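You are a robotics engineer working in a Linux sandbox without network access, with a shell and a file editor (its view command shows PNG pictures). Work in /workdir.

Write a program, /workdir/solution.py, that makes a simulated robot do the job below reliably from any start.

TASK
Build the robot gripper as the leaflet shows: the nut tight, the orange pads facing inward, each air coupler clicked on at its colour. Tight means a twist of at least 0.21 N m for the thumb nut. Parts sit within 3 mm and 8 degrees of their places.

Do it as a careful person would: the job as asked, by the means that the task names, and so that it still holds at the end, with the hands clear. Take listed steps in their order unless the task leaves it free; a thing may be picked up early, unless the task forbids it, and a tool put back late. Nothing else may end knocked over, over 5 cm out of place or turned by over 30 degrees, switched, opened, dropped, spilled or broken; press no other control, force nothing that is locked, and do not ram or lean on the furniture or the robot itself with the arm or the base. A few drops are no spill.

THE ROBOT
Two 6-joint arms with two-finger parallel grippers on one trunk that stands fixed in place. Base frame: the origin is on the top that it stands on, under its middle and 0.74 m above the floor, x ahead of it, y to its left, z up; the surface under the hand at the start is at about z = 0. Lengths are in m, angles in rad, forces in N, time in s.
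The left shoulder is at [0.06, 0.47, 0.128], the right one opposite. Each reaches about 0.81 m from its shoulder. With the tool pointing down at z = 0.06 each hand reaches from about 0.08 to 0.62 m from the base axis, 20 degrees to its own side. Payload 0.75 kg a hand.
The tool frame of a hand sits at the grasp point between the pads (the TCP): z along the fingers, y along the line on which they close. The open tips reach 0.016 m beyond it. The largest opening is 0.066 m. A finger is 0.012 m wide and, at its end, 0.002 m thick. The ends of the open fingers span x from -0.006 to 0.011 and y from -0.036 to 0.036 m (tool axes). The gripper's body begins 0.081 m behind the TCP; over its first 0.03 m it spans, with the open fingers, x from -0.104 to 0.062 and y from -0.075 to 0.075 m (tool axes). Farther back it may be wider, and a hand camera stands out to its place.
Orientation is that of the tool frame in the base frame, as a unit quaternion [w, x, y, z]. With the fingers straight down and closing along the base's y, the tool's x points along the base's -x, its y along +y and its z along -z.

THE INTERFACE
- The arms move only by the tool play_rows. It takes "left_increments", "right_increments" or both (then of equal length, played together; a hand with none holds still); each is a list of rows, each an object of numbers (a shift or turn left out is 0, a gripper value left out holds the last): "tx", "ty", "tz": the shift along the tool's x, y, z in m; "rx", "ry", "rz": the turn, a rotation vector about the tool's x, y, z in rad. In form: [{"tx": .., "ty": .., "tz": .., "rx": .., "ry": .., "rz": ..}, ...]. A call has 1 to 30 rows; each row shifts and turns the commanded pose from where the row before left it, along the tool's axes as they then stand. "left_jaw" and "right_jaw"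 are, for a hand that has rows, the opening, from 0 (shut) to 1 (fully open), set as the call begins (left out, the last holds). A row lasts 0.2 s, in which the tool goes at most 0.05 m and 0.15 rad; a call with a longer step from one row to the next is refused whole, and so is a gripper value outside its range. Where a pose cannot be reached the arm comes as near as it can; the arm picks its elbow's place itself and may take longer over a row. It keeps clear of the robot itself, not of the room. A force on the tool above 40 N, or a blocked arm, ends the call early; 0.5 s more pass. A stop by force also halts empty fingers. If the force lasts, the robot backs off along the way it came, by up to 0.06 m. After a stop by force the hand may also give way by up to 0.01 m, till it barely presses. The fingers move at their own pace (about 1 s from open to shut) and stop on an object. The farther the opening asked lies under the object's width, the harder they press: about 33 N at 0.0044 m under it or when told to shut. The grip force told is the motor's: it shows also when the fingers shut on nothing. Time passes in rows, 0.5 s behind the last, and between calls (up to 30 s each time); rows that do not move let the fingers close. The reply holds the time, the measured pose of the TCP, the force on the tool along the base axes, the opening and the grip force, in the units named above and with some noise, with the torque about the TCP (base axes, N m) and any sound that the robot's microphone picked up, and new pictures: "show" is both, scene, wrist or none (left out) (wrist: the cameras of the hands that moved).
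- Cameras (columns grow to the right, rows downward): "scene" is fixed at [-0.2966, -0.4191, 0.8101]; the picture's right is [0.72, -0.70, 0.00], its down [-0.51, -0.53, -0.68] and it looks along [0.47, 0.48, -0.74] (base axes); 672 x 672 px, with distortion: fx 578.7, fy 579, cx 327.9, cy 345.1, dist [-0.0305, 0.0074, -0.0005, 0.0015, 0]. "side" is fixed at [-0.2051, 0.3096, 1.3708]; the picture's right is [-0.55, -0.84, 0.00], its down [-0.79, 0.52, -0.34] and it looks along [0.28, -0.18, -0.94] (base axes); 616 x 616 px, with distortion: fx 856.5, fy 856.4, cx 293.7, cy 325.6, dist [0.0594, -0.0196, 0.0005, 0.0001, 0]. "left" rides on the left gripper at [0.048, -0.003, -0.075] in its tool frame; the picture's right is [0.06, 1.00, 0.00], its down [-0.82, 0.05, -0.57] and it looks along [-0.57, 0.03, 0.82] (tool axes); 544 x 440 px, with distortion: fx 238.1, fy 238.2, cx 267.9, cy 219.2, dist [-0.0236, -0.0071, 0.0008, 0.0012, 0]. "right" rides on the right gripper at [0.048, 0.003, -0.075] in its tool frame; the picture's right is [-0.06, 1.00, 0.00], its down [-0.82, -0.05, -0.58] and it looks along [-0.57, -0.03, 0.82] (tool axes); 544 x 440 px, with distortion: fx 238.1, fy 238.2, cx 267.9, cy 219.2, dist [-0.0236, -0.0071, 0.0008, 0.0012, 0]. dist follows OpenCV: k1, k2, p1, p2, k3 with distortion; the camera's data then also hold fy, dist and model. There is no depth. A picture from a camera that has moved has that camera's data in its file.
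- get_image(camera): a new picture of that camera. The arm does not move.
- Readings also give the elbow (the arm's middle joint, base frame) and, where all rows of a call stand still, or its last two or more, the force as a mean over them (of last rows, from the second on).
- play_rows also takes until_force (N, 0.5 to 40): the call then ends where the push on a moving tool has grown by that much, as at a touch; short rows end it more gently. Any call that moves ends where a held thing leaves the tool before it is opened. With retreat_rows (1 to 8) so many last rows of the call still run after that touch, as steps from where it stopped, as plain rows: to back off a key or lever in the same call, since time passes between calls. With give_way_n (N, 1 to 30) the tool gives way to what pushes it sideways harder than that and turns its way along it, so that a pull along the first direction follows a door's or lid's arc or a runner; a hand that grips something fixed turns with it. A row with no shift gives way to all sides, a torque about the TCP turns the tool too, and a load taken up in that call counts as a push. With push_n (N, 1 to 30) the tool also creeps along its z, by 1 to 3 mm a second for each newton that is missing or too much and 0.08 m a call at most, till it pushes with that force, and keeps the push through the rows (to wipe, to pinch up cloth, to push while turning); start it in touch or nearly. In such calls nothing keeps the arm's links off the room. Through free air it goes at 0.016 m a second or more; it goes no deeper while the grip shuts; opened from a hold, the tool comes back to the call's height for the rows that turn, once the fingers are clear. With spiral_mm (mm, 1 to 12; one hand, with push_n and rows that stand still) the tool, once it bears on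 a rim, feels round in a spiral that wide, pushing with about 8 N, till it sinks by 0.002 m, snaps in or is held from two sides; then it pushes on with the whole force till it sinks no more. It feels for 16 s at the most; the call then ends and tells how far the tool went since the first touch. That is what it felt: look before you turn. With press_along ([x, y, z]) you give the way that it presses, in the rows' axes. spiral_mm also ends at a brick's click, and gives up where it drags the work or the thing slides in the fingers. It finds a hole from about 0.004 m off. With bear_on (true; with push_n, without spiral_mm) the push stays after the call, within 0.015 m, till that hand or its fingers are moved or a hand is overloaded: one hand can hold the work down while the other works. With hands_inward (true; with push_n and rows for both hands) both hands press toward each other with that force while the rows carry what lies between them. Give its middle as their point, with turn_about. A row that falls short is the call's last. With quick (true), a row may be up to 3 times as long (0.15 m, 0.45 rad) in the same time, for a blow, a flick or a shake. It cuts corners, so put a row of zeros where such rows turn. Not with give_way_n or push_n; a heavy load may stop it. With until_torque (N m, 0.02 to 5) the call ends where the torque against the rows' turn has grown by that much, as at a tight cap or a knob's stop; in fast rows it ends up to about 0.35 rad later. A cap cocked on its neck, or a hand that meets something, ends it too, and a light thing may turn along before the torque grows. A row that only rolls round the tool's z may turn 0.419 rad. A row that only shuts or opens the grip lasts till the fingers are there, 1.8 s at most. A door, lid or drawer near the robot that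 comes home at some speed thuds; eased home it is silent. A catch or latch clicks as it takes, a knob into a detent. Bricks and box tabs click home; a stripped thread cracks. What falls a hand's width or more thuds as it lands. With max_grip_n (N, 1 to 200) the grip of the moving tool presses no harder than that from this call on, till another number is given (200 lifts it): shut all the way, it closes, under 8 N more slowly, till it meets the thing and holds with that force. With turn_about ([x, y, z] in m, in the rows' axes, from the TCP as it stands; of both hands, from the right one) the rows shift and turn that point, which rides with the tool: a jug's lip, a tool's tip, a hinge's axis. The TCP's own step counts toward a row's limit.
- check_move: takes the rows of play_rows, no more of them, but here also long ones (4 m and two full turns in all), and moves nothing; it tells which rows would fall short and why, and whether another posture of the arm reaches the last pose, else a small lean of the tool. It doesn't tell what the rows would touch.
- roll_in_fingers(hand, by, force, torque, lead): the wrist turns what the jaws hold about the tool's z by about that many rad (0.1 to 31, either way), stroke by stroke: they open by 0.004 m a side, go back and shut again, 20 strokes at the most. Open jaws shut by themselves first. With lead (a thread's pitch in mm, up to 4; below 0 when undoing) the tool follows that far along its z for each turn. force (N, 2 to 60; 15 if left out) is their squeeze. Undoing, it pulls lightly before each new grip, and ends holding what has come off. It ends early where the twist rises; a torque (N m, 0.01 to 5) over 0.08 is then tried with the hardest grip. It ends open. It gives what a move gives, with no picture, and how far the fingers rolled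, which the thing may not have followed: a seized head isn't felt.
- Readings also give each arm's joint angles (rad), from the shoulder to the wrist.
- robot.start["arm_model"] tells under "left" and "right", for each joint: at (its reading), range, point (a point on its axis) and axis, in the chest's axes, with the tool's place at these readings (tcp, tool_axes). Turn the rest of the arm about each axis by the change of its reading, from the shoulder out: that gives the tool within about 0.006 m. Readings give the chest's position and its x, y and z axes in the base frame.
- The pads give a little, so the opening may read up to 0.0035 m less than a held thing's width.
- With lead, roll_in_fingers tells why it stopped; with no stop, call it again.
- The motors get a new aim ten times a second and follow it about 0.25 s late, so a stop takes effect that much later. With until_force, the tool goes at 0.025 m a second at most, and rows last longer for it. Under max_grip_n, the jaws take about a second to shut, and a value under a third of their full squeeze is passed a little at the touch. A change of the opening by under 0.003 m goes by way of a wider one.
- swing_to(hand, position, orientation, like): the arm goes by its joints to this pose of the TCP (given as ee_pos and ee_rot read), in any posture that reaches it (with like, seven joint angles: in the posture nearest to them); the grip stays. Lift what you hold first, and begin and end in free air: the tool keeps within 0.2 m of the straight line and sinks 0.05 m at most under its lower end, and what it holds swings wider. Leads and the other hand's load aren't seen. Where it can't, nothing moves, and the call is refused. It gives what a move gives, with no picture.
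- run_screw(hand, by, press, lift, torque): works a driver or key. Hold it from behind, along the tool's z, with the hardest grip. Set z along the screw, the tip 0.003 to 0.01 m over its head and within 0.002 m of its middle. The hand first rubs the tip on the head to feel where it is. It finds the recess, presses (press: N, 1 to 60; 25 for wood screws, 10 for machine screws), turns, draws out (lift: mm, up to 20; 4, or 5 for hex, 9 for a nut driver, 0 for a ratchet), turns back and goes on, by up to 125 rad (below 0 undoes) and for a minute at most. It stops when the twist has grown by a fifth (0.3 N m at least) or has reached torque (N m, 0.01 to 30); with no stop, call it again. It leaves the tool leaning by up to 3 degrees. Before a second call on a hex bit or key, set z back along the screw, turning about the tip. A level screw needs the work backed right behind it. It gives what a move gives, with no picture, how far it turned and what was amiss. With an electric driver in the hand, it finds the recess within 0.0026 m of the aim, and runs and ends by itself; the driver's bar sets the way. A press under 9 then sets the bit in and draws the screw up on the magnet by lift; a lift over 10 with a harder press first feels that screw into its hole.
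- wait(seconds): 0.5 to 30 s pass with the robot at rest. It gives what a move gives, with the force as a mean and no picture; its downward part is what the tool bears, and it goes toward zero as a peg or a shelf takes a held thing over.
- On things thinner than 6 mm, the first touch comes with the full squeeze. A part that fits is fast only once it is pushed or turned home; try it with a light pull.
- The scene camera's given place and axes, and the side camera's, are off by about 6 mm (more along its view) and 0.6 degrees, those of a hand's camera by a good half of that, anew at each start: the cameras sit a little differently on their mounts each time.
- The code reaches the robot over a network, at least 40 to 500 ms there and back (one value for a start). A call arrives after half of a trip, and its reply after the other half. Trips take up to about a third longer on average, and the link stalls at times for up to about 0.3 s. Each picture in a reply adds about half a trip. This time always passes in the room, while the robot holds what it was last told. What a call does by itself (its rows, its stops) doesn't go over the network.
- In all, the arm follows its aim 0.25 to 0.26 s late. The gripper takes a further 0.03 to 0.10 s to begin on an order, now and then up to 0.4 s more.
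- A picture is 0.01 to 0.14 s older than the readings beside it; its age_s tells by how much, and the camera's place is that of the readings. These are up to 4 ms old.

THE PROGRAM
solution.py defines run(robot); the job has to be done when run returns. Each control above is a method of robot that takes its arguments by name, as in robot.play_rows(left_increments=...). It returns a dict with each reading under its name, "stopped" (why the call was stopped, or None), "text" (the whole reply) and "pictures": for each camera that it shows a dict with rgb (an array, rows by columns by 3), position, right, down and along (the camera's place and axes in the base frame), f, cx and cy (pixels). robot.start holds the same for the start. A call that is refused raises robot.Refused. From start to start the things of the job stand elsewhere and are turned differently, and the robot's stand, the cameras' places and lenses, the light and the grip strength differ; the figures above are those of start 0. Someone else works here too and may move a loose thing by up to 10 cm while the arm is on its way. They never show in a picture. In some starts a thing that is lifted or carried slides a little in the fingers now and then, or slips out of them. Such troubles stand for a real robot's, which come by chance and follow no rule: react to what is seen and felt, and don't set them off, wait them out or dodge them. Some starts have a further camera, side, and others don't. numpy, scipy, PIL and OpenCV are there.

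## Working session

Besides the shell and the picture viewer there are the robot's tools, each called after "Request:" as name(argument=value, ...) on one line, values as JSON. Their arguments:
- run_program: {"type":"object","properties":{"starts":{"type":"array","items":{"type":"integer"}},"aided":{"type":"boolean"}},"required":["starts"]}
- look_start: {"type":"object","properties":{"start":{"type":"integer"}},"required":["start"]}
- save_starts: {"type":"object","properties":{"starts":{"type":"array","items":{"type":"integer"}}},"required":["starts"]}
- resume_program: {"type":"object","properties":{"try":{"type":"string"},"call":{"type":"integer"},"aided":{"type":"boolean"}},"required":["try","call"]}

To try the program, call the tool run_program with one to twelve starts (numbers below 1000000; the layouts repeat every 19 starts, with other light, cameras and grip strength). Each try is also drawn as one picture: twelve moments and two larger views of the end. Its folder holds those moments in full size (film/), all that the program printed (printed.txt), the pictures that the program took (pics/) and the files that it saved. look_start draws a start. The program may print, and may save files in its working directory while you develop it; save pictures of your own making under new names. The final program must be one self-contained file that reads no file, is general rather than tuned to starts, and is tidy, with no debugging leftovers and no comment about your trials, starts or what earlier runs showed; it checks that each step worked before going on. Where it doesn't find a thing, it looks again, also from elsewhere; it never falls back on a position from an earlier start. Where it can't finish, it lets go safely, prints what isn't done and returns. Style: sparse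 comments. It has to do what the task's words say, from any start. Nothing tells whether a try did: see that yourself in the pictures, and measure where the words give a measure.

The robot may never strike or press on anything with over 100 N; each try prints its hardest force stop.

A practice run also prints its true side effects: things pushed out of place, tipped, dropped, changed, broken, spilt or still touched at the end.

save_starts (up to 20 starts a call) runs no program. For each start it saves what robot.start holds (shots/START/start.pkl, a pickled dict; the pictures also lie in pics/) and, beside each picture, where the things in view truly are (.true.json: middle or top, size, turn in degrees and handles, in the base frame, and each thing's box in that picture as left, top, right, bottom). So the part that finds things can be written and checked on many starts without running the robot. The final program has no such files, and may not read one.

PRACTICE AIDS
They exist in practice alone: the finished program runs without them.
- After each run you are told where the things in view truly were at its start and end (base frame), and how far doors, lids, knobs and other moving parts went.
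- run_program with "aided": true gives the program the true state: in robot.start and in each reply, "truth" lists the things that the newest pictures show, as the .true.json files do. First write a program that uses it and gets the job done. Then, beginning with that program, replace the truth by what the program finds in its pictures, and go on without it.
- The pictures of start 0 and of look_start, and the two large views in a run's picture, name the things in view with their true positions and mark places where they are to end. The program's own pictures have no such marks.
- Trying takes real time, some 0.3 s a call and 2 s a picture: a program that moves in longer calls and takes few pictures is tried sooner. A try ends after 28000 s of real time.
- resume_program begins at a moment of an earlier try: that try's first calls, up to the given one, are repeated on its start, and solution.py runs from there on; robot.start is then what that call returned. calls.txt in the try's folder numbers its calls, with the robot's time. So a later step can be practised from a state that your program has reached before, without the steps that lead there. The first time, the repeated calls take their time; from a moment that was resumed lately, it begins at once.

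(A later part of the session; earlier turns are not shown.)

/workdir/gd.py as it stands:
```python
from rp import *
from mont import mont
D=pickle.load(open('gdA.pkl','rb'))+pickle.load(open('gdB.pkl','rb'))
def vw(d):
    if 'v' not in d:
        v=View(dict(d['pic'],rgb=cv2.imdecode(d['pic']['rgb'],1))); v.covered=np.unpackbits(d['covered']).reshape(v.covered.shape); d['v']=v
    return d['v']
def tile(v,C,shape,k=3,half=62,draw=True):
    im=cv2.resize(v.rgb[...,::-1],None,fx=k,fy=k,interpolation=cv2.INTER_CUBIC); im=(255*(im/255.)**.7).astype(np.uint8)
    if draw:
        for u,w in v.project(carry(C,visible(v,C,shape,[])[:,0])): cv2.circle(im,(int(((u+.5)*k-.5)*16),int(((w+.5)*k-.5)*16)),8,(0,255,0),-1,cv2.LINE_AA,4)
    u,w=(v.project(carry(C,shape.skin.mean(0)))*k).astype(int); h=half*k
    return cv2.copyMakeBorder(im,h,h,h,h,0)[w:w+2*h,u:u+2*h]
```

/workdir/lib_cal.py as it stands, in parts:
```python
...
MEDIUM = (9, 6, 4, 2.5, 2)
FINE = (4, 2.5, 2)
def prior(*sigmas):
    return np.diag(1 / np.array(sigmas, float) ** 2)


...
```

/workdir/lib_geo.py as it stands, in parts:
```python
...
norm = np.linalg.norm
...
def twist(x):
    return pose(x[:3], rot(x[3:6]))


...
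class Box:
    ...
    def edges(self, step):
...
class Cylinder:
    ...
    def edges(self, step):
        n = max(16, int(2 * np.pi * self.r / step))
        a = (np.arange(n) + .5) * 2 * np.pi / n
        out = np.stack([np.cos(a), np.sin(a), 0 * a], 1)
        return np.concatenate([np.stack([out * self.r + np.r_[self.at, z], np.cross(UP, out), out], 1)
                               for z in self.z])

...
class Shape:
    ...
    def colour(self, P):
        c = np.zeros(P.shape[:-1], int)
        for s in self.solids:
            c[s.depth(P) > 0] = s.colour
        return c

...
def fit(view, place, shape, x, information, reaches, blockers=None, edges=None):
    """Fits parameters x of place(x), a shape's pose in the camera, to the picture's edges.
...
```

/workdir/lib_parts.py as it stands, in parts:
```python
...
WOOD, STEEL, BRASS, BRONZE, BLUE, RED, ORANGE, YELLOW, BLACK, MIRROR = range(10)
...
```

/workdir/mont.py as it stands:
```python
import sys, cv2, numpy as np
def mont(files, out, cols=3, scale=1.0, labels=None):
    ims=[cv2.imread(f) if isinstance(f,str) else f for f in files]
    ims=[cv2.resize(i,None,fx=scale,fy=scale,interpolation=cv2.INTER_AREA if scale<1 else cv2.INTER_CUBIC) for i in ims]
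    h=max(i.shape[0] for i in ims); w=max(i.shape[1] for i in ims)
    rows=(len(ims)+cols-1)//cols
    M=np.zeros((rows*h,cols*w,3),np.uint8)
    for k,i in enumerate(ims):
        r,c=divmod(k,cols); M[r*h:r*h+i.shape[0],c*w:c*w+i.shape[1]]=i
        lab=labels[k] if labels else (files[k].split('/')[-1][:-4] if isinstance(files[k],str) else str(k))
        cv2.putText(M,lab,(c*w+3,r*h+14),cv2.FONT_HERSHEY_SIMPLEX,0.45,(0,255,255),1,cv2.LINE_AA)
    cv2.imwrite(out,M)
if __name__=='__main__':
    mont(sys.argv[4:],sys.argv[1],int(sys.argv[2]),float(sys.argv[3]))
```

View /workdir/v/a.png

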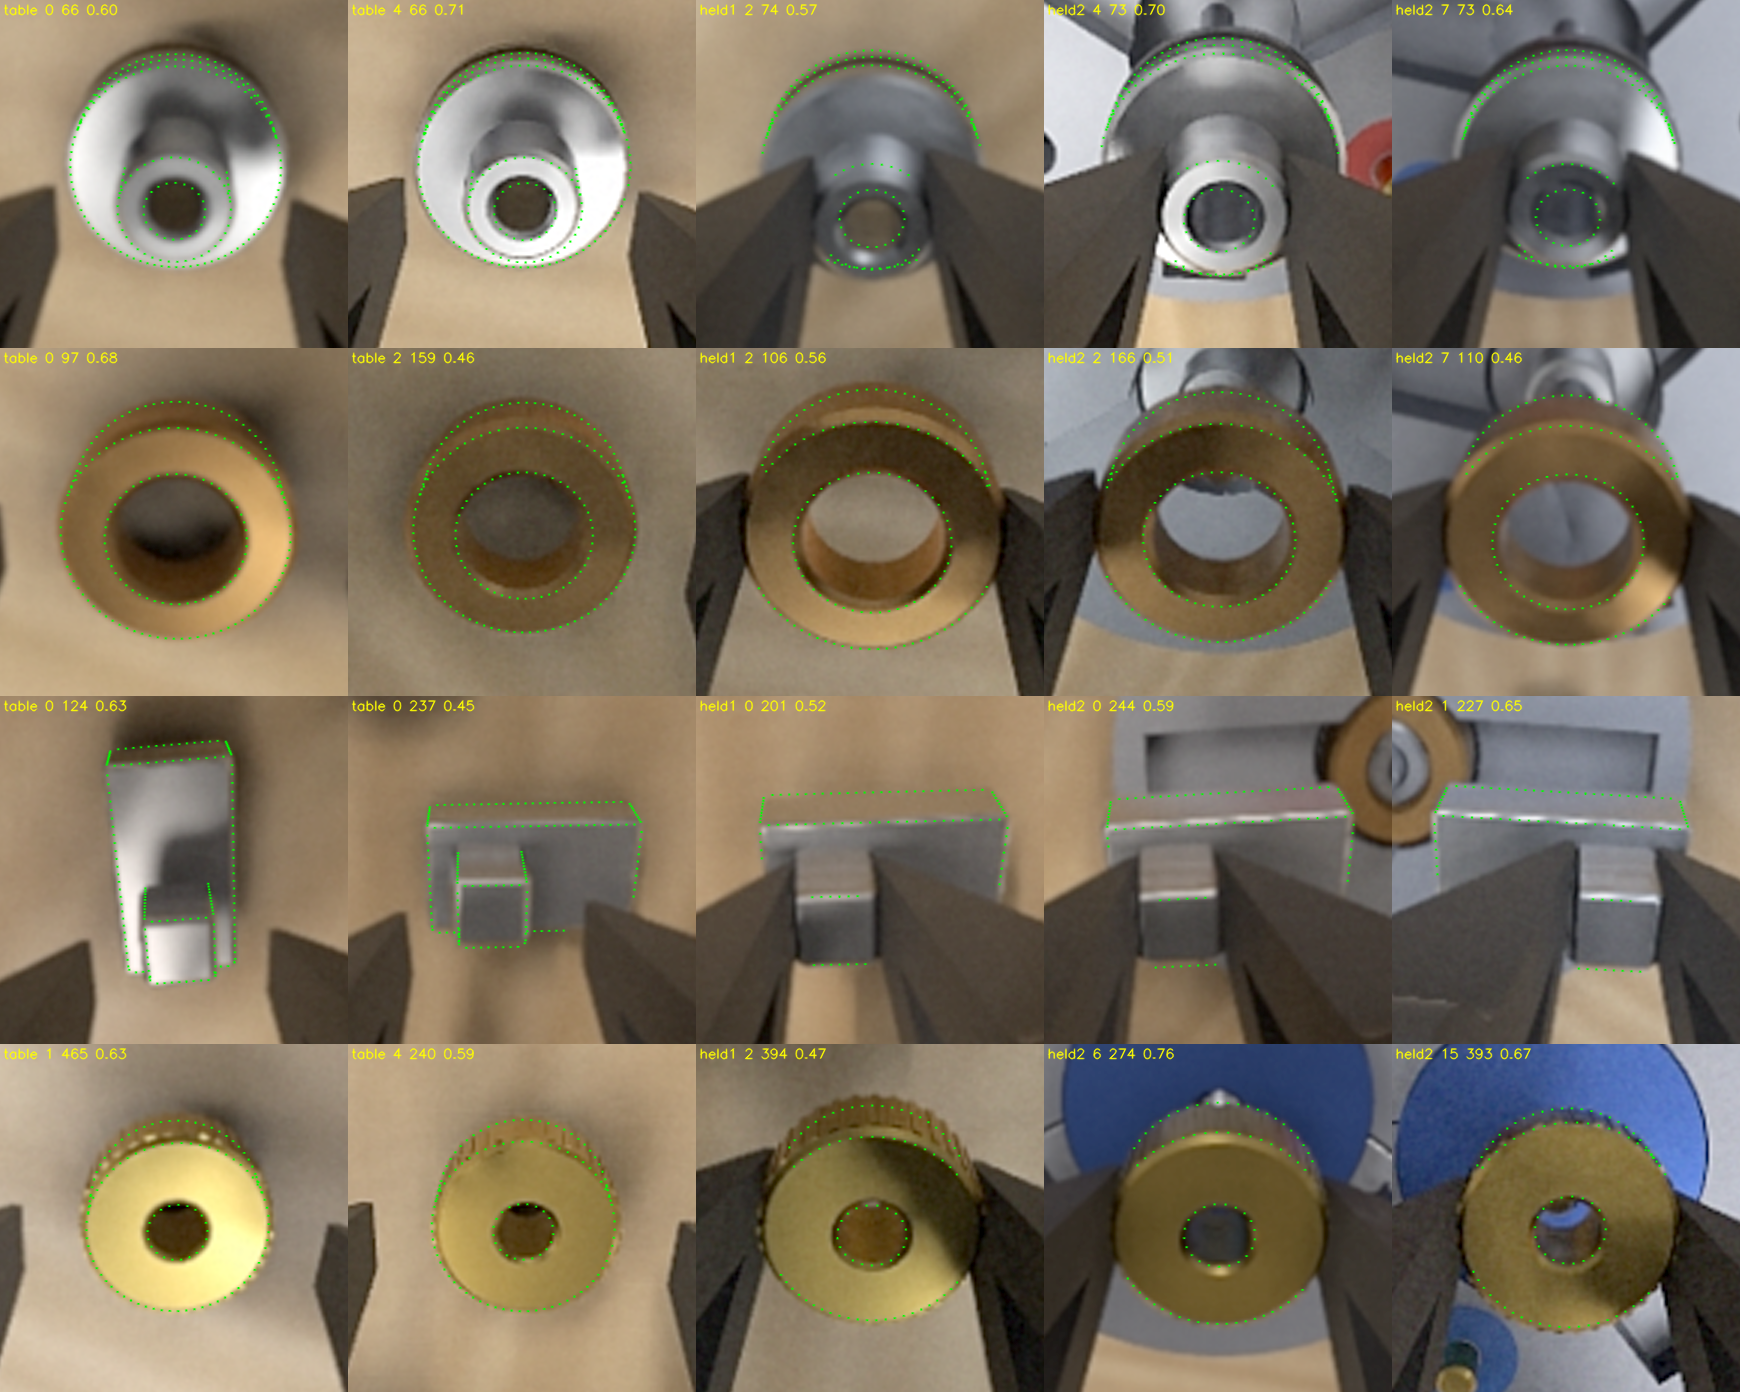

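```bash
cd /workdir; cat > gd3.py <<'E'
from gd import *
class Fast(Shape):
    def __init__(self, solids, step=1.3):
        self.solids, self.step = solids, step
        E = np.concatenate([s.edges(step) for s in solids])
        a, b = 0.05 * E[:, 2], 0.05 * np.cross(E[:, 1], E[:, 2])
        near = np.stack([self.colour(E[:, 0] + i * a + j * b) for i in (-1, 1) for j in (-1, 1)], 1)
        filled = (near > 0).sum(1); E = E[(filled == 1) | (filled == 2) & (near.sum(1) != 2 * near.max(1))]
        self.corners = E[np.unique(E[:, :2].reshape(-1, 6).round(2), axis=0, return_index=True)[1]]
        self.radius = norm(E[:, 0, :2], axis=1).max(); self.height = E[:, 0, 2].max()
C=Cylinder
M={'piston':(dict(r=17.45,z0=4.7,z1=8.3,z2=12.5,rb=8.45,rh=4.6,H=27),lambda r,z0,z1,z2,rb,rh,H:Fast([C(r,(z0,z2),STEEL),C(r,(z0,z1),BLACK),C(rb,(z2-.5,H),STEEL),C(rh,(-1,H),0)])),
'bronze':(dict(r=17.1,z0=0,rh=10.6,H=13),lambda r,z0,rh,H:Fast([C(r,(z0,H),BRONZE),C(rh,(-9,H),0)])),
'slide':(dict(a=17.5,b=9.45,z0=0,z1=12.1,p=7.3,c=5.25,H=26),lambda a,b,z0,z1,p,c,H:Fast([Box((-a,a),(-b,b),(z0,z1),STEEL),Box((p-c,p+c),(-c,c),(11,H),STEEL)])),
'cover':(dict(r=27.8,z0=0,rh=5,H=10),lambda r,z0,rh,H:Fast([C(r,(z0,H),BLUE),C(rh,(-9,H),0)])),
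'nut':(dict(r=13.65,z0=6.5,rh=4.5,H=17),lambda r,z0,rh,H:Fast([C(r,(z0,H),BRASS),C(rh,(-9,H),0)])),
'finger':(dict(a=9.75,b=9.65,z0=0,z1=22.2,x0=-9.2,x1=1.7,x2=-14.8,z2=34.4,H=52.5),lambda a,b,z0,z1,x0,x1,x2,z2,H:Fast([Box((-a,a),(-b,b),(z0,z1),BLACK),Box((x0,x1),(-b,b),(z1-.2,H),BLACK),Box((x2,x0),(-b,b),(z2,H),ORANGE)])),
'coupler':(dict(r=7.4,z0=0,r2=8.05,z1=15.8,rh=3,H=27),lambda r,z0,r2,z1,rh,H:Fast([C(r,(z0,z1+1),STEEL),C(r2,(z1,H),RED),C(rh,(15,H),0)],1.)),
'sensor':(dict(r=5.7,z0=0,r2=5.95,z1=30.3,H=42),lambda r,z0,r2,z1,H:Fast([C(r,(z0,z1+.7),STEEL),C(r2,(z1,H),YELLOW)],1.))}
for name in sys.argv[1:]:
    p,make=M[name]; ds=[d for d in D if name in d['kind']]; ds=ds[::max(1,len(ds)//36)|1]
    def ev(p,reaches=(2.5,2),keep=False):
        sh=make(**p); S=[]
        for d in ds:
            x,_,s=fit(vw(d),lambda x:d['C']@twist(x),sh,d.get('x',np.zeros(6)),prior(3,3,.05,.002,.002,.05),reaches); S.append(s)
            if keep: d['x']=x
        return np.mean(S)
    best=first=ev(p,MEDIUM,True)
    for step in (.6,.3,.15):
        best=ev(p,FINE,True)
        for k in p:
            st=step*(2 if k[0] in 'zH' else 1)
            for sg in (1,-1):
                moved=False
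                for _ in range(3):
                    q=dict(p,**{k:round(p[k]+sg*st,2)}); s=ev(q)
                    if s<=best+.001: break
                    p,best,moved=q,s,True
                if moved: break
    print(name,len(ds),'%.3f -> %.3f'%(first,best),p,flush=True)
E
(python3 gd3.py piston bronze nut coupler sensor & python3 gd3.py slide cover finger; wait)
```

```text
slide 34 0.651 -> 0.663 {'a': 17.5, 'b': 9.45, 'z0': -0.6, 'z1': 12.1, 'p': 7.3, 'c': 5.25, 'H': 25.7}
piston 48 0.655 -> 0.668 {'r': 17.45, 'z0': 4.7, 'z1': 8.0, 'z2': 12.5, 'rb': 8.45, 'rh': 5.2, 'H': 26.4}
cover 44 0.723 -> 0.742 {'r': 27.8, 'z0': 1.5, 'rh': 5.15, 'H': 9.7}
bronze 67 0.566 -> 0.622 {'r': 16.8, 'z0': -3.6, 'rh': 10.6, 'H': 13}
finger 31 0.767 -> 0.790 {'a': 9.75, 'b': 9.8, 'z0': 0, 'z1': 21.6, 'x0': -9.2, 'x1': 1.4, 'x2': -14.8, 'z2': 34.4, 'H': 52.5}
nut 55 0.605 -> 0.678 {'r': 13.35, 'z0': 2.3, 'rh': 4.95, 'H': 17}
coupler 64 0.672 -> 0.681 {'r': 7.55, 'z0': 0.9, 'r2': 8.05, 'z1': 15.8, 'rh': 3, 'H': 27}
sensor 47 0.664 -> 0.710 {'r': 5.7, 'z0': 2.4, 'r2': 5.95, 'z1': 30.3, 'H': 42}
```

```bash
cd /workdir && wc -l lib_*.py && cat lib_geo.py lib_parts.py
```

```text
  235 lib_arm.py
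   76 lib_cal.py
   69 lib_dev.py
  269 lib_geo.py
  312 lib_job.py
   68 lib_parts.py
  160 lib_plan.py
  175 lib_see.py
 1364 total
import cv2
import numpy as np
from scipy.spatial.transform import Rotation

# Lengths are in mm and angles in rad, except where the robot is addressed.
DEG = np.pi / 180
UP = np.array([0., 0., 1.])
DOWN = np.diag([-1., 1., -1.])
inv = np.linalg.inv
norm = np.linalg.norm


class Trouble(Exception):
    """A step didn't go as planned."""


def proper(R):
    return Rotation.from_matrix(R).as_matrix()


def rot(v):
    return cv2.Rodrigues(np.array(v, float))[0]


def rotvec(R):
    return Rotation.from_matrix(R).as_rotvec()


def pose(p=(0, 0, 0), R=None):
    T = np.eye(4)
    T[:3, 3] = p
    if R is not None:
        T[:3, :3] = R
    return T


def flat(x=0., y=0., yaw=0., z=0.):
    return pose((x, y, z), rot(UP * yaw))


def twist(x):
    return pose(x[:3], rot(x[3:6]))


def untwist(T):
    return np.r_[T[:3, 3], rotvec(T[:3, :3])]


def carry(T, P):
    return P @ T[:3, :3].T + T[:3, 3]


def yaw_of(T):
    return np.arctan2(T[1, 0], T[0, 0])


def wrap(a):
    return (a + np.pi) % (2 * np.pi) - np.pi


class Box:
    def __init__(self, x, y, z, colour, yaw=0.):
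        self.lo, self.hi = np.array([x, y, z], float).T
        self.colour, self.R = colour, rot(UP * yaw)

    def depth(self, P):
        Q = P @ self.R
        return np.minimum(Q - self.lo, self.hi - Q).min(-1)

    def edges(self, step):
        out = []
        for i, t in enumerate(np.eye(3)):
            j, k = (i + 1) % 3, (i + 2) % 3
            n = max(2, int((self.hi[i] - self.lo[i]) / step))
            along = np.linspace(self.lo[i], self.hi[i], n + 2)[1:-1]
            for u in (self.lo[j], self.hi[j]):
                for v in (self.lo[k], self.hi[k]):
                    p = np.zeros((n, 3))
                    p[:, i], p[:, j], p[:, k] = along, u, v
                    out.append(np.stack([p, p * 0 + t, p * 0 + np.eye(3)[j]], 1) @ self.R.T)
        return np.concatenate(out)


class Cylinder:
    def __init__(self, r, z, colour, at=(0., 0.)):
        self.r, self.z, self.colour, self.at = r, z, colour, np.array(at[:2], float)

    def depth(self, P):
        radial = self.r - np.hypot(P[..., 0] - self.at[0], P[..., 1] - self.at[1])
        return np.minimum(radial, np.minimum(P[..., 2] - self.z[0], self.z[1] - P[..., 2]))

    def edges(self, step):
        n = max(16, int(2 * np.pi * self.r / step))
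        a = (np.arange(n) + .5) * 2 * np.pi / n
        out = np.stack([np.cos(a), np.sin(a), 0 * a], 1)
        return np.concatenate([np.stack([out * self.r + np.r_[self.at, z], np.cross(UP, out), out], 1)
                               for z in self.z])

    def outline(self, eye, step):
        d = eye[:2] - self.at
        if norm(d) < 1.5 * self.r:
            return np.zeros((0, 3, 3))
        n = max(2, int((self.z[1] - self.z[0]) / step / 2))
        rows = []
        for side in (-1, 1):
            a = np.arctan2(d[1], d[0]) + side * np.arccos(self.r / norm(d))
            out = np.array([np.cos(a), np.sin(a), 0])
            rows += [[out * self.r + np.r_[self.at, z], UP, out] for z in np.linspace(*self.z, n + 2)[1:-1]]
        return np.array(rows)


class Shape:
    """Solids laid over one another in order; a solid of colour 0 is a hollow."""

    def __init__(self, solids, step=1.3):
        self.solids, self.step = solids, step
        E = np.concatenate([s.edges(step) for s in solids])
        a, b = 0.05 * E[:, 2], 0.05 * np.cross(E[:, 1], E[:, 2])
        near = np.stack([self.colour(E[:, 0] + i * a + j * b) for i in (-1, 1) for j in (-1, 1)], 1)
        filled = (near > 0).sum(1)
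        two_tone = (filled == 2) & (near.sum(1) != 2 * near.max(1))
        E = E[(filled == 1) | two_tone]
        self.corners = E[np.unique(E[:, :2].reshape(-1, 6).round(2), axis=0, return_index=True)[1]]
        self.radius = norm(E[:, 0, :2], axis=1).max()
        self.height = E[:, 0, 2].max()
        r = np.arange(-self.radius, self.radius + 1, 0.75 * step)
        P = np.stack(np.meshgrid(r, r, np.arange(0.3, self.height, 0.75 * step)), -1).reshape(-1, 3)
        depth = self.depth(P)
        self.skin = P[(depth > 0) & (depth < step)]
        self.tints = self.colour(self.skin)
        slope = np.stack([self.depth(self.skin - e) - self.depth(self.skin + e) for e in np.eye(3) * .6], 1)
        self.outward = slope / (norm(slope, axis=1, keepdims=True) + 1e-9)

    def colour(self, P):
        c = np.zeros(P.shape[:-1], int)
        for s in self.solids:
            c[s.depth(P) > 0] = s.colour
        return c

    def depth(self, P):
        d = np.full(P.shape[:-1], -1e3)
        for s in self.solids:
            d = np.maximum(d, s.depth(P)) if s.colour else np.minimum(d, -s.depth(P))
        return d

    def edges(self, eye):
        out = [self.corners]
        for s in self.solids:
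            if isinstance(s, Cylinder) and s.colour and s.z[1] - s.z[0] > 4:
                E = s.outline(eye, self.step)
                out.append(E[(self.depth(E[:, 0] + 0.1 * E[:, 2]) < 0) & (self.depth(E[:, 0] - 0.1 * E[:, 2]) > 0)])
        return np.concatenate(out)


SIGHT = np.cumsum(np.linspace(0.5, 3.0, 48))


def hidden(P, eye, blockers):
    """Which points P have a blocker (pose, shape, margin) between them and the eye."""
    d = eye - P
    length = norm(d, axis=1, keepdims=True)
    Q = P[:, None] + np.minimum(SIGHT, length)[..., None] * (d / length)[:, None]
    out = np.zeros(len(P), bool)
    for T, shape, margin in blockers:
        L = carry(inv(T), Q)
        close = (np.hypot(L[..., 0], L[..., 1]) < shape.radius + 3) & (L[..., 2] < shape.height + 3)
        hit = np.zeros(close.shape, bool)
        hit[close] = shape.depth(L[close]) > -margin
        out |= hit.any(1)
    return out


class View:
    def __init__(self, pic):
        self.rgb = pic['rgb']
        self.height, self.width = self.rgb.shape[:2]
        self.K = np.array([[pic['f'], 0, pic['cx']], [0, pic.get('fy', pic['f']), pic['cy']], [0, 0, 1.]])
        self.dist = np.array(pic.get('dist', np.zeros(5)), float)
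        axes = np.stack([pic['right'], pic['down'], pic['along']], 1)
        self.T = pose(np.array(pic['position']) * 1e3, proper(axes))
        self.covered = np.zeros((self.height, self.width), np.uint8)
        self.img = cv2.GaussianBlur(self.rgb.astype(np.float32), (0, 0), 0.7)

    def project(self, P):
        z = np.maximum(P[..., 2], 1.)
        x, y = P[..., 0] / z, P[..., 1] / z
        k1, k2, p1, p2, k3 = self.dist
        r2 = np.minimum(x * x + y * y, 3.)
        g = 1 + r2 * (k1 + r2 * (k2 + r2 * k3))
        u = x * g + 2 * p1 * x * y + p2 * (r2 + 2 * x * x)
        v = y * g + p1 * (r2 + 2 * y * y) + 2 * p2 * x * y
        return np.stack([u, v], -1) * self.K.diagonal()[:2] + self.K[:2, 2]

    def rays(self, uv):
        n = cv2.undistortPoints(np.array(uv, float).reshape(-1, 1, 2), self.K, self.dist).reshape(-1, 2)
        return np.c_[n, np.ones(len(n))]

    def within(self, uv, border=3):
        return ((uv > border) & (uv < np.array([self.width, self.height]) - 1 - border)).all(-1)

    def sample(self, uv, img=None):
        uv = np.clip(uv, -1e3, 1e4).astype(np.float32)
        return cv2.remap(self.img if img is None else img, uv[..., 0], uv[..., 1], cv2.INTER_LINEAR,
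                         borderMode=cv2.BORDER_REPLICATE)

    def shows(self, P):
        uv = self.project(P)
        u, v = np.clip(uv + .5, 0, [self.width - 1, self.height - 1]).astype(int).T
        return self.within(uv) & (P[..., 2] > 10) & (self.covered[v, u] == 0).T

    def normals(self, T, E):
        uv = self.project(carry(T, E[:, 0]))
        t = self.project(carry(T, E[:, 0] + 0.1 * E[:, 1])) - uv
        t /= norm(t, axis=1, keepdims=True) + 1e-9
        return uv, t, np.c_[t[:, 1], -t[:, 0]]

    def snap(self, T, E, reach):
        """For each model edge point, the nearby picture edge: place, normal and weight."""
        uv, t, n = self.normals(T, E)
        d = np.arange(-reach - 1, reach + 1.01, 0.5)
        grid = uv[:, None] + d[None, :, None] * n[:, None]
        profile = sum(self.sample(grid + k * t[:, None]) for k in (-1.3, 0, 1.3)) / 3
        g, d = norm(profile[:, 2:] - profile[:, :-2], axis=2), d[1:-1]
        peak = (g[:, 1:-1] >= g[:, 2:]) & (g[:, 1:-1] > g[:, :-2])
        worth = np.where(peak, np.sqrt(g[:, 1:-1]) * np.exp(-(d[1:-1] / reach) ** 2 * 0.7), 0)
        i, k = worth.argmax(1) + 1, np.arange(len(E))
        a, b, c = g[k, i - 1], g[k, i], g[k, i + 1]
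        shift = d[i] + 0.25 * np.clip((a - c) / np.minimum(a - 2 * b + c, -1e-6), -1, 1)
        good = (worth.max(1) > 0) & self.within(uv)
        return uv + shift[:, None] * n, n, np.where(good, b * b / (b * b + 64), 0)


def fit(view, place, shape, x, information, reaches, blockers=None, edges=None):
    """Fits parameters x of place(x), a shape's pose in the camera, to the picture's edges.

    information: inverse covariance of the prior, which lies at x = 0.
    Returns x, the picture's own information on it, and the share of edges that were met.
    """
    x = np.array(x, float)
    seen, share, E = np.zeros((len(x), len(x))), 0., None
    for count, reach in enumerate(reaches):
        T = place(x)
        if count % 2 == 0:
            E = visible(view, T, shape, blockers(x) if blockers else []) if edges is None else edges
        if len(E) < 8:
            return x, seen * 0, 0.
        target, n, weight = view.snap(T, E, reach)

        def miss(v):
            return ((view.project(carry(place(v), E[:, 0])) - target) * n).sum(1)

        scale = max(0.45, 0.22 * reach)
        J = np.stack([(miss(x + 1e-5 * e) - miss(x)) / 1e-5 for e in np.eye(len(x))], 1)
        for _ in range(5):
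            r = miss(x)
            w = weight / (1 + (r / scale) ** 2) / (2 * scale) ** 2
            seen = (J.T * w) @ J
            x = x - np.linalg.solve(seen + information, (J.T * w) @ r + information @ x)
        share = float(np.mean(weight * np.exp(-miss(x) ** 2 / 2)))
    return x, seen, share


def visible(view, T, shape, blockers):
    eye = inv(T)[:3, 3]
    E = shape.edges(eye)
    P = carry(T, E[:, 0])
    keep = view.shows(P)
    E, P = E[keep], P[keep]
    return E[~hidden(P, np.zeros(3), [(T, shape, -0.12)] + list(blockers))]
from lib_geo import *
WOOD, STEEL, BRASS, BRONZE, BLUE, RED, ORANGE, YELLOW, BLACK, MIRROR = range(10)
TOP = 50.
STUD = 75.5
PORT = 47.1
POST = 7.3


def around(radius, degrees, z=0.):
    return flat(yaw=degrees * DEG) @ flat(radius, z=z)


def body_shape():
    solids = [Cylinder(62, (5, TOP), STEEL)]
    solids += [Box((0, 55), (-10.4, 10.4), (TOP - 12, TOP), 0, a * DEG) for a in (60, 180, 300)]
    solids += [Cylinder(18.3, (TOP - 28, TOP), 0), Cylinder(6.1, (TOP - 20, TOP), 0, (PORT, 0)),
               Cylinder(3.8, (TOP - 28, STUD), STEEL)]
    for angle, colour in ((120, RED), (240, BLUE)):
        at = around(PORT, angle)[:2, 3]
        solids += [Cylinder(12.4, (TOP - 1, TOP), colour, at), Cylinder(3.8, (TOP - .5, TOP + 10.7), BRASS, at)]
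    return Shape(solids, 2.2)


def coupler_shape(colour):
    return Shape([Cylinder(7.4, (0, 17), STEEL), Cylinder(8.05, (15.8, 27), colour), Cylinder(3, (15, 27), 0)], 1.)


class Kind:
    """A sort of part. Its frame has z up from its foot and, if it has sides, x outward once fitted.

    hold: where the fingertips take it; widths: its width there, closing along its y and its x;
    seats: its places in the body's frame; gates: the heights of its foot at which it must be in line.
    """

    def __init__(self, name, shape, hold, widths, seats, gates, short=0.):
        self.name, self.shape, self.hold, self.widths = name, shape, np.array(hold, float), widths
        self.seats, self.gates, self.round = seats, gates, len(widths) == 1
        self.short = short
        self.tints = [BLACK, ORANGE] if ORANGE in shape.tints else [shape.tints[shape.skin[:, 2].argmax()]]
        marked = shape.skin[np.isin(shape.tints, self.tints)]
        self.mark, self.middle = marked.mean(0), shape.skin.mean(0)
        self.area = np.sort(np.ptp(marked, axis=0))[1:].prod() * 0.8
        self.span = norm(shape.skin - self.mark, axis=1).max()
        self.rests = [np.eye(4)]


BODY = Kind('body', body_shape(), (0, 0, 0), (0, 0), [], [])
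PISTON = Kind('piston', Shape([Cylinder(17.45, (4.7, 12.5), STEEL), Cylinder(17.45, (4.7, 8.3), BLACK),
                               Cylinder(8.45, (12, 27), STEEL), Cylinder(4.6, (-1, 27), 0)]),
              (0, 0, 19.5), [17.6], [flat(z=TOP - 28)], [STUD, TOP])
RING = Kind('bronze ring', Shape([Cylinder(17.1, (0, 13), BRONZE), Cylinder(10.6, (-1, 13), 0)]),
            (0, 0, 7), [35.6], [flat(z=TOP - 13.7)], [TOP], short=7.)
SLIDE = Kind('jaw slide', Shape([Box((-17.5, 17.5), (-9.45, 9.45), (0, 12.1), STEEL),
                                 Box((POST - 5.25, POST + 5.25), (-5.2, 5.2), (11, 26), STEEL)]),
             (POST, 0, 15), [11, 11], [around(36.5, a, TOP - 12) for a in (60, 180, 300)], [TOP])
COVER = Kind('round cover', Shape([Cylinder(27.8, (0, 10), BLUE), Cylinder(5, (-1, 10), 0)]),
             (0, 0, 3), [56], [flat(z=TOP)], [STUD])
NUT = Kind('thumb nut', Shape([Cylinder(13.65, (6.5, 17), BRASS), Cylinder(4.5, (-1, 17), 0)]),
           (0, 0, 7), [28], [flat(z=TOP + 10)], [STUD])
FINGER = Kind('gripper finger', Shape([Box((-9.75, 9.75), (-9.65, 9.65), (0, 22.2), BLACK),
                                       Box((-9.2, 1.7), (-9.65, 9.65), (22, 52.5), BLACK),
                                       Box((-14.8, -9.2), (-9.65, 9.65), (34.4, 52.5), ORANGE)]),
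              (-5, 0, 37), [20, 17], [around(36.5 + POST, a, TOP) for a in (60, 180, 300)], [TOP + 14])
RED_COUPLER = Kind('red air coupler', coupler_shape(RED), (0, 0, 16), [16], [around(PORT, 120, TOP)], [TOP + 10.7])
BLUE_COUPLER = Kind('blue air coupler', coupler_shape(BLUE), (0, 0, 16), [16], [around(PORT, 240, TOP)], [TOP + 10.7])
SENSOR = Kind('jaw sensor', Shape([Cylinder(5.7, (0, 31), STEEL), Cylinder(5.95, (30.3, 42), YELLOW)], 1.),
              (0, 0, 29), [12], [around(PORT, 0, TOP - 20)], [TOP])
ORDER = [PISTON, RING, SLIDE, SLIDE, SLIDE, COVER, NUT, FINGER, FINGER, FINGER, RED_COUPLER, BLUE_COUPLER, SENSOR]
```

```bash
cd /workdir && cat lib_arm.py lib_cal.py
```

```text
from lib_geo import *
JOINTS = [0, 1, 3, 4, 5, 6]
TIP = 15.5
FULL_OPENING = 66.
SLACK = np.array([5, 5, 7, 15, 15, 40]) * 1e-4
# Outline of one finger as the hand's camera sees it: tool x, depth behind the pad, tool z.
FINGER_OUTLINE = np.array([[[8.7, 2.24, 14.5], [13.6, 13.3, -10.5]],
                           [[-1., 0., TIP], [7., 0., TIP]],
                           [[-2., .13, 13.5], [-16.4, 4.15, -25.5]]])


def both_fingers(P, opening):
    return [P * [1, s, 1] + [0, s * opening / 2, 0] for s in (-1, 1)]


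def finger_edges(opening):
    rows = []
    for lines in both_fingers(FINGER_OUTLINE, opening):
        for (a, b), n in zip(lines, (14, 8, 20)):
            rows += [[p, (b - a) / norm(b - a), UP] for p in np.linspace(a, b, n)]
    return np.array(rows)


def hand_points(opening):
    """Points on the fingers' surface, and on the rest of the hand, in the tool frame."""
    wedge = [[x, t, TIP - d] for d in (0, 4, 8, 13, 19, 26, 34, 42)
             for x in np.linspace(-2.5 - .37 * d, 8.5 + .2 * d, 4) for t in (.1 * d, 2 + .44 * d)]
    root = [[x, t, z] for x in (-28, -5, 18) for t in (5, 25, 42) for z in (-35, -60)]
    housing = [[x, y, z] for x in (-110, -70, 35, 68) for y in (-28, 28) for z in (-75, -135)]
    housing += [[x, y, z] for x in (-35, 35) for y in (-78, 78) for z in (-78, -115)]
    housing += [[x, y, -210] for x in (-45, 45) for y in (-45, 45)]
    return (np.concatenate(both_fingers(np.array(wedge), opening)),
            np.concatenate(both_fingers(np.array(root, float), opening) + [housing]))


class Arm:
    """One arm. Its poses are true ones: the joint readings plus calibrated offsets."""

    def __init__(self, robot, side):
        self.robot, self.side = robot, side
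        start = robot.start
        model = start['arm_model'][side]
        chest = pose(np.array(start['chest position']) * 1e3, proper(np.array(start['chest axes']).T))
        self.zero, self.limits = np.array(model['at'])[JOINTS], np.array(model['range'])[JOINTS]
        axes = np.array(model['axis'])[JOINTS] @ chest[:3, :3].T
        self.axes = axes / norm(axes, axis=1, keepdims=True)
        self.points = carry(chest, np.array(model['point'])[JOINTS] * 1e3)
        self.rest = chest @ pose(np.array(model['tcp']) * 1e3, proper(np.array(model['tool_axes']).T))
        self.shoulder = self.points[1]
        self.wrist = carry(inv(self.rest), self.points[4])
        self.span = norm(self.points[2] - self.shoulder) + norm(self.points[4] - self.points[2])
        self.offsets, self.bias, self.lead = np.zeros(6), np.zeros(6), np.full(6, 0.9)
        self.take(start)
        self.aim, self.synced = self.q.copy(), False
        self.mount = self.nominal_mount = inv(self.fk(self.q)) @ View(start['pictures'][side]).T

    def chain(self, q):
        T, axes, points = np.eye(4), [], []
        for a, p, turn in zip(self.axes, self.points, q - self.zero):
            axes.append(T[:3, :3] @ a)
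            points.append(carry(T, p))
            R = rot(a * turn)
            T = T @ pose(p - R @ p, R)
        return T @ self.rest, np.array(axes), np.array(points)

    def fk(self, q):
        return self.chain(q)[0]

    def jacobian(self, q):
        T, axes, points = self.chain(q)
        return T, np.c_[np.cross(axes, T[:3, 3] - points), axes].T

    def stretch(self, T):
        return norm(carry(T, self.wrist) - self.shoulder) / self.span

    def solve(self, T, near=None):
        """Joint readings at which the tool truly stands at T, or None."""
        if self.stretch(T) > 0.997:
            return None
        if near is None:
            q = np.array([0., 0.3, 1.3, 0., 1.6, 0.])
            here, there = self.chain(q)[2][4] - self.shoulder, carry(T, self.wrist) - self.shoulder
            q[0] = self.axes[0, 2] * wrap(np.arctan2(there[1], there[0]) - np.arctan2(here[1], here[0]))
            q[5] = yaw_of(inv(self.fk(q)) @ T)
        else:
            q = near + self.offsets
        weight = np.r_[[2e-3] * 3, 1, 1, 1]
        for _ in range(30):
            F, J = self.jacobian(q)
            miss = weight * np.r_[T[:3, 3] - F[:3, 3], rotvec(T[:3, :3] @ F[:3, :3].T)]
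            if np.abs(miss).max() < 2e-5:
                q = q - self.offsets
                q[5] = wrap(q[5]) if near is None else q[5]
                return q if self.room(q) > 0.02 else None
            J = J * weight[:, None]
            step = np.linalg.solve(J.T @ J + 1e-6 * np.eye(6), J.T @ miss)
            q = q + step * min(1, 0.4 / np.abs(step).max())
        return None

    def room(self, q):
        return np.minimum(q - self.limits[:, 0], self.limits[:, 1] - q).min()

    def softness(self, q):
        """How far each joint sags from its aim, and how far its friction holds it back."""
        T, axes, points = self.chain(q)
        load = np.zeros(3)
        for centre, weight in ((points[2], 5.9e-3), (points[4], 8.8e-3), (carry(T, UP * -110), 8.8e-3)):
            load -= np.cross(axes[:3], centre - points[:3])[:, 2] * weight
        sag = np.array([0, 2.14 * load[1], 1.77 * load[2], 0, 0, 0])
        friction = np.array([5.5, 1.5 + 1.25 * abs(load[1]), 9.5, 2.5, 2.5, 6.5])
        return sag * 1e-3, friction * 1e-3

    def take(self, reply):
        q = np.array(reply[self.side + '_joint angles'])[JOINTS]
        T, J = self.jacobian(q)
        self.q = q + np.linalg.pinv(J[:3]) @ (np.array(reply[self.side + '_ee_pos']) * 1e3 - T[:3, 3])
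        self.opening = reply[self.side + '_width'] * 1e3
        self.force = np.array(reply[self.side + '_contact_force'])
        self.reply = reply

    @property
    def tool(self):
        return self.fk(self.q + self.offsets)

    def aim_for(self, q, way):
        """The aim that brings joints moving that way to q; those of way 0 are left slack there."""
        sag, friction = self.softness(q)
        return q - sag + friction * (self.bias + way * self.lead)

    def learn(self, start, way):
        miss = (self.aim - self.aim_for(self.q, way)) / self.softness(self.q)[1]
        miss = 0.1 * np.clip(miss, -1, 1) * ((self.q - start) * way > 2e-3)
        self.bias, self.lead = self.bias + miss, np.clip(self.lead + miss * way, 0.2, 2.5)

    def call(self, control, **arguments):
        try:
            self.take(getattr(self.robot, control)(**arguments))
        except self.robot.Refused as refusal:
            raise Trouble(f'{control} was refused: {refusal}')
        self.synced = self.synced and not self.reply['stopped']

    def swing(self, q):
        """Goes by the joints to the readings q."""
        start, way = self.q, np.sign(q - self.q) * (np.abs(q - self.q) > SLACK)
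        aim = self.aim_for(q, way)
        T = self.fk(aim)
        x, y, z, w = Rotation.from_matrix(T[:3, :3]).as_quat().tolist()
        self.call('swing_to', hand=self.side, position=(T[:3, 3] / 1e3).tolist(), orientation=[w, x, y, z],
                  like=np.insert(aim, 2, 0.).tolist())
        self.aim, self.synced = aim, not self.reply['stopped']
        if not self.synced:
            raise Trouble('the arm was stopped')
        self.learn(start, way)

    def play(self, rows, opening=None, **options):
        options[self.side + '_increments'] = rows
        if opening is not None:
            options[self.side + '_jaw'] = float(np.clip(opening / FULL_OPENING, 0, 1))
        self.call('play_rows', **options)

    def glide(self, path, touching=False, **options):
        """Moves through joint readings."""
        if not self.synced:
            self.swing(self.q)
        start, anchor, aim, way, rows = self.q, self.q, self.aim, np.zeros(6), []
        for q in path:
            moving = np.abs(q - anchor) > SLACK
            way, anchor = np.where(moving, np.sign(q - anchor), way), np.where(moving, q, anchor)
            before, aim = self.fk(aim), self.aim_for(q, way)
            step = untwist(inv(before) @ self.fk(aim)) / [1e3, 1e3, 1e3, 1, 1, 1]
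            rows.append(dict(zip(('tx', 'ty', 'tz', 'rx', 'ry', 'rz'), step.tolist())))
        self.play(rows + [{}], **options)
        self.aim = aim
        if not touching:
            if self.reply['stopped']:
                raise Trouble('the arm was stopped')
            self.learn(start, way)

    def line(self, T, pace=15., **options):
        """Moves straight to T, by at most pace mm a row."""
        here, path = self.tool, [self.q]
        shift, turn = T[:3, 3] - here[:3, 3], rotvec(here[:3, :3].T @ T[:3, :3])
        n = int(min(28, max(norm(shift) / pace, norm(turn) / 0.08) + 1))
        for u in np.arange(1, n + 1) / n:
            path.append(self.solve(pose(here[:3, 3] + u * shift, here[:3, :3] @ rot(u * turn)), path[-1]))
            if path[-1] is None:
                raise Trouble('out of reach')
        self.glide(path[1:], **options)

    def levers(self, point):
        """Where a point of the tool is, and how base, shoulder and elbow move it."""
        T, axes, points = self.chain(self.q + self.offsets)
        p = carry(T, point)
        return p, np.cross(axes[:3], p - points[:3]).T

    def line_up(self, point, target, above, tolerance):
        """Brings a point of the tool to where the shoulder alone would lower it on the target."""
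        for count in range(12):
            p, J = self.levers(point)
            step = np.linalg.solve(J, target - p)
            step *= np.abs(step) * norm(J[:2], axis=0) > tolerance * (1 + count / 12)
            rise = target[2] + above - p[2] - J[2, 2] * step[2]
            step[1] = rise / J[2, 1] if abs(rise) > 1 else 0
            if not step.any():
                break
            self.glide([self.q + np.r_[step, 0, 0, 0]])
        note('  lined', count, np.linalg.solve(J, target - p) * norm(J[:2], axis=0), p[2] - target[2] - above)

    def dip(self, point, depth):
        step = np.array([0, -depth / self.levers(point)[1][2, 1], 0, 0, 0, 0])
        self.glide([self.q + u * step for u in np.linspace(.2, 1, 5)], touching=True)

    def relax(self):
        self.glide([self.q], touching=True)

    def grip(self, opening):
        self.play([{}], opening)

    def look(self):
        if self.side not in self.reply.get('pictures', {}):
            self.play([{}], show='wrist')
        return self.view(self.reply['pictures'][self.side])

    def view(self, picture):
        """The hand's picture, with its true pose and the fingers masked out."""
        view = View(picture)
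        view.T = self.tool @ self.mount
        outline = np.array([[8.7, 0, TIP], [8.7, 2.2, TIP], [17.6, 22, -30], [19, 70, -32], [-30, 90, -62],
                            [-31, 8, -64], [-16.4, 4.1, -25.5], [-1.7, 0, TIP]])
        for corners in both_fingers(outline, self.opening):
            P = carry(inv(self.mount), corners)
            uv = P[:, :2] / P[:, 2:] * view.K.diagonal()[:2] + view.K[:2, 2]
            cv2.fillPoly(view.covered, [uv.round().astype(np.int32)], 1)
        view.covered = cv2.dilate(view.covered, np.ones((7, 7), np.uint8))
        return view
from lib_arm import *
from lib_parts import *
COARSE = (20, 14, 9, 6, 4, 2.5, 2)
MEDIUM = (9, 6, 4, 2.5, 2)
FINE = (4, 2.5, 2)


def prior(*sigmas):
    return np.diag(1 / np.array(sigmas, float) ** 2)


def about(point, x):
    return pose(point) @ twist(x) @ pose(-np.array(point, float))


class Sighting:
    """A shape's pose in a hand's camera, with its uncertainty."""

    def __init__(self, arm, T, information):
        self.arm, self.q, self.T = arm, arm.q, T
        floor = np.diag([.35 ** 2] * 3 + [.003 ** 2] * 3)
        self.whiten = np.linalg.cholesky(inv(inv(information + 1e-6 * np.eye(6)) + floor)).T

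    def miss(self, T):
        return self.whiten @ untwist(inv(self.T) @ T)


def sight_fingers(arm, view):
    T = inv(arm.mount) @ pose(UP * TIP)
    edges = finger_edges(arm.opening)
    edges[:, 0, 2] -= TIP
    x, seen, share = fit(view, lambda v: T @ twist(v), None, np.zeros(6), prior(5, 5, 5, .01, .01, .01),
                         (14, 10) + MEDIUM, edges=edges)
    return [Sighting(arm, T @ twist(x), seen)] if share > 0.6 else []


def sight_body(arm, view, body):
    T = inv(view.T) @ body @ pose(UP * TOP)
    x, seen, share = fit(view, lambda v: T @ twist(v) @ pose(UP * -TOP), BODY.shape, np.zeros(6),
                         prior(15, 15, 15, .06, .06, .1), COARSE)
    note('sight', arm.side, share, x[:3], x[3:] / DEG)
    return [Sighting(arm, T @ twist(x), seen)] if share > 0.6 else []


class Calibration:
    """Finds the arms' joint offsets, the camera mounts and the body's pose from sightings."""

    def __init__(self, arms, body):
        self.arms, self.rough, self.of_body, self.of_fingers = arms, body, [], []
        self.scale = np.r_[([.03] * 6 + [4] * 3 + [.008] * 3) * len(arms), 40, 40, .2]
        self.z = np.zeros(len(self.scale))

    def adopt(self, z):
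        v = z * self.scale
        for i, arm in enumerate(self.arms):
            arm.offsets, arm.mount = v[12 * i:12 * i + 6], arm.nominal_mount @ twist(v[12 * i + 6:12 * i + 12])
        return self.rough @ flat(*v[-3:])

    def misses(self, z):
        top = self.adopt(z) @ pose(UP * TOP)
        return np.concatenate([s.miss(inv(s.arm.fk(s.q + s.arm.offsets) @ s.arm.mount) @ top) for s in self.of_body]
                              + [0.5 * s.miss(inv(s.arm.mount) @ pose(UP * TIP)) for s in self.of_fingers])

    def solve(self):
        z, unit = self.z, np.eye(len(self.z))
        for tolerance in (30, 5):
            r = self.misses(z)
            J = np.stack([(self.misses(z + 1e-4 * e) - r) / 1e-4 for e in unit], 1)
            step, weight = z * 0, r * 0 + 1
            for _ in range(8):
                step = -np.linalg.solve((J.T * weight) @ J + unit, (J.T * weight) @ r + z)
                weight = np.repeat(1 / (1 + (norm((r + J @ step).reshape(-1, 6), axis=1) / tolerance) ** 2), 6)
            z = z + step
        self.z = z
        note('calibrate', len(self.of_body), np.sqrt(np.mean(self.misses(z) ** 2)), z[:6] * .03 / DEG, z[12:18] * .03 / DEG)
        return self.adopt(z)
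```

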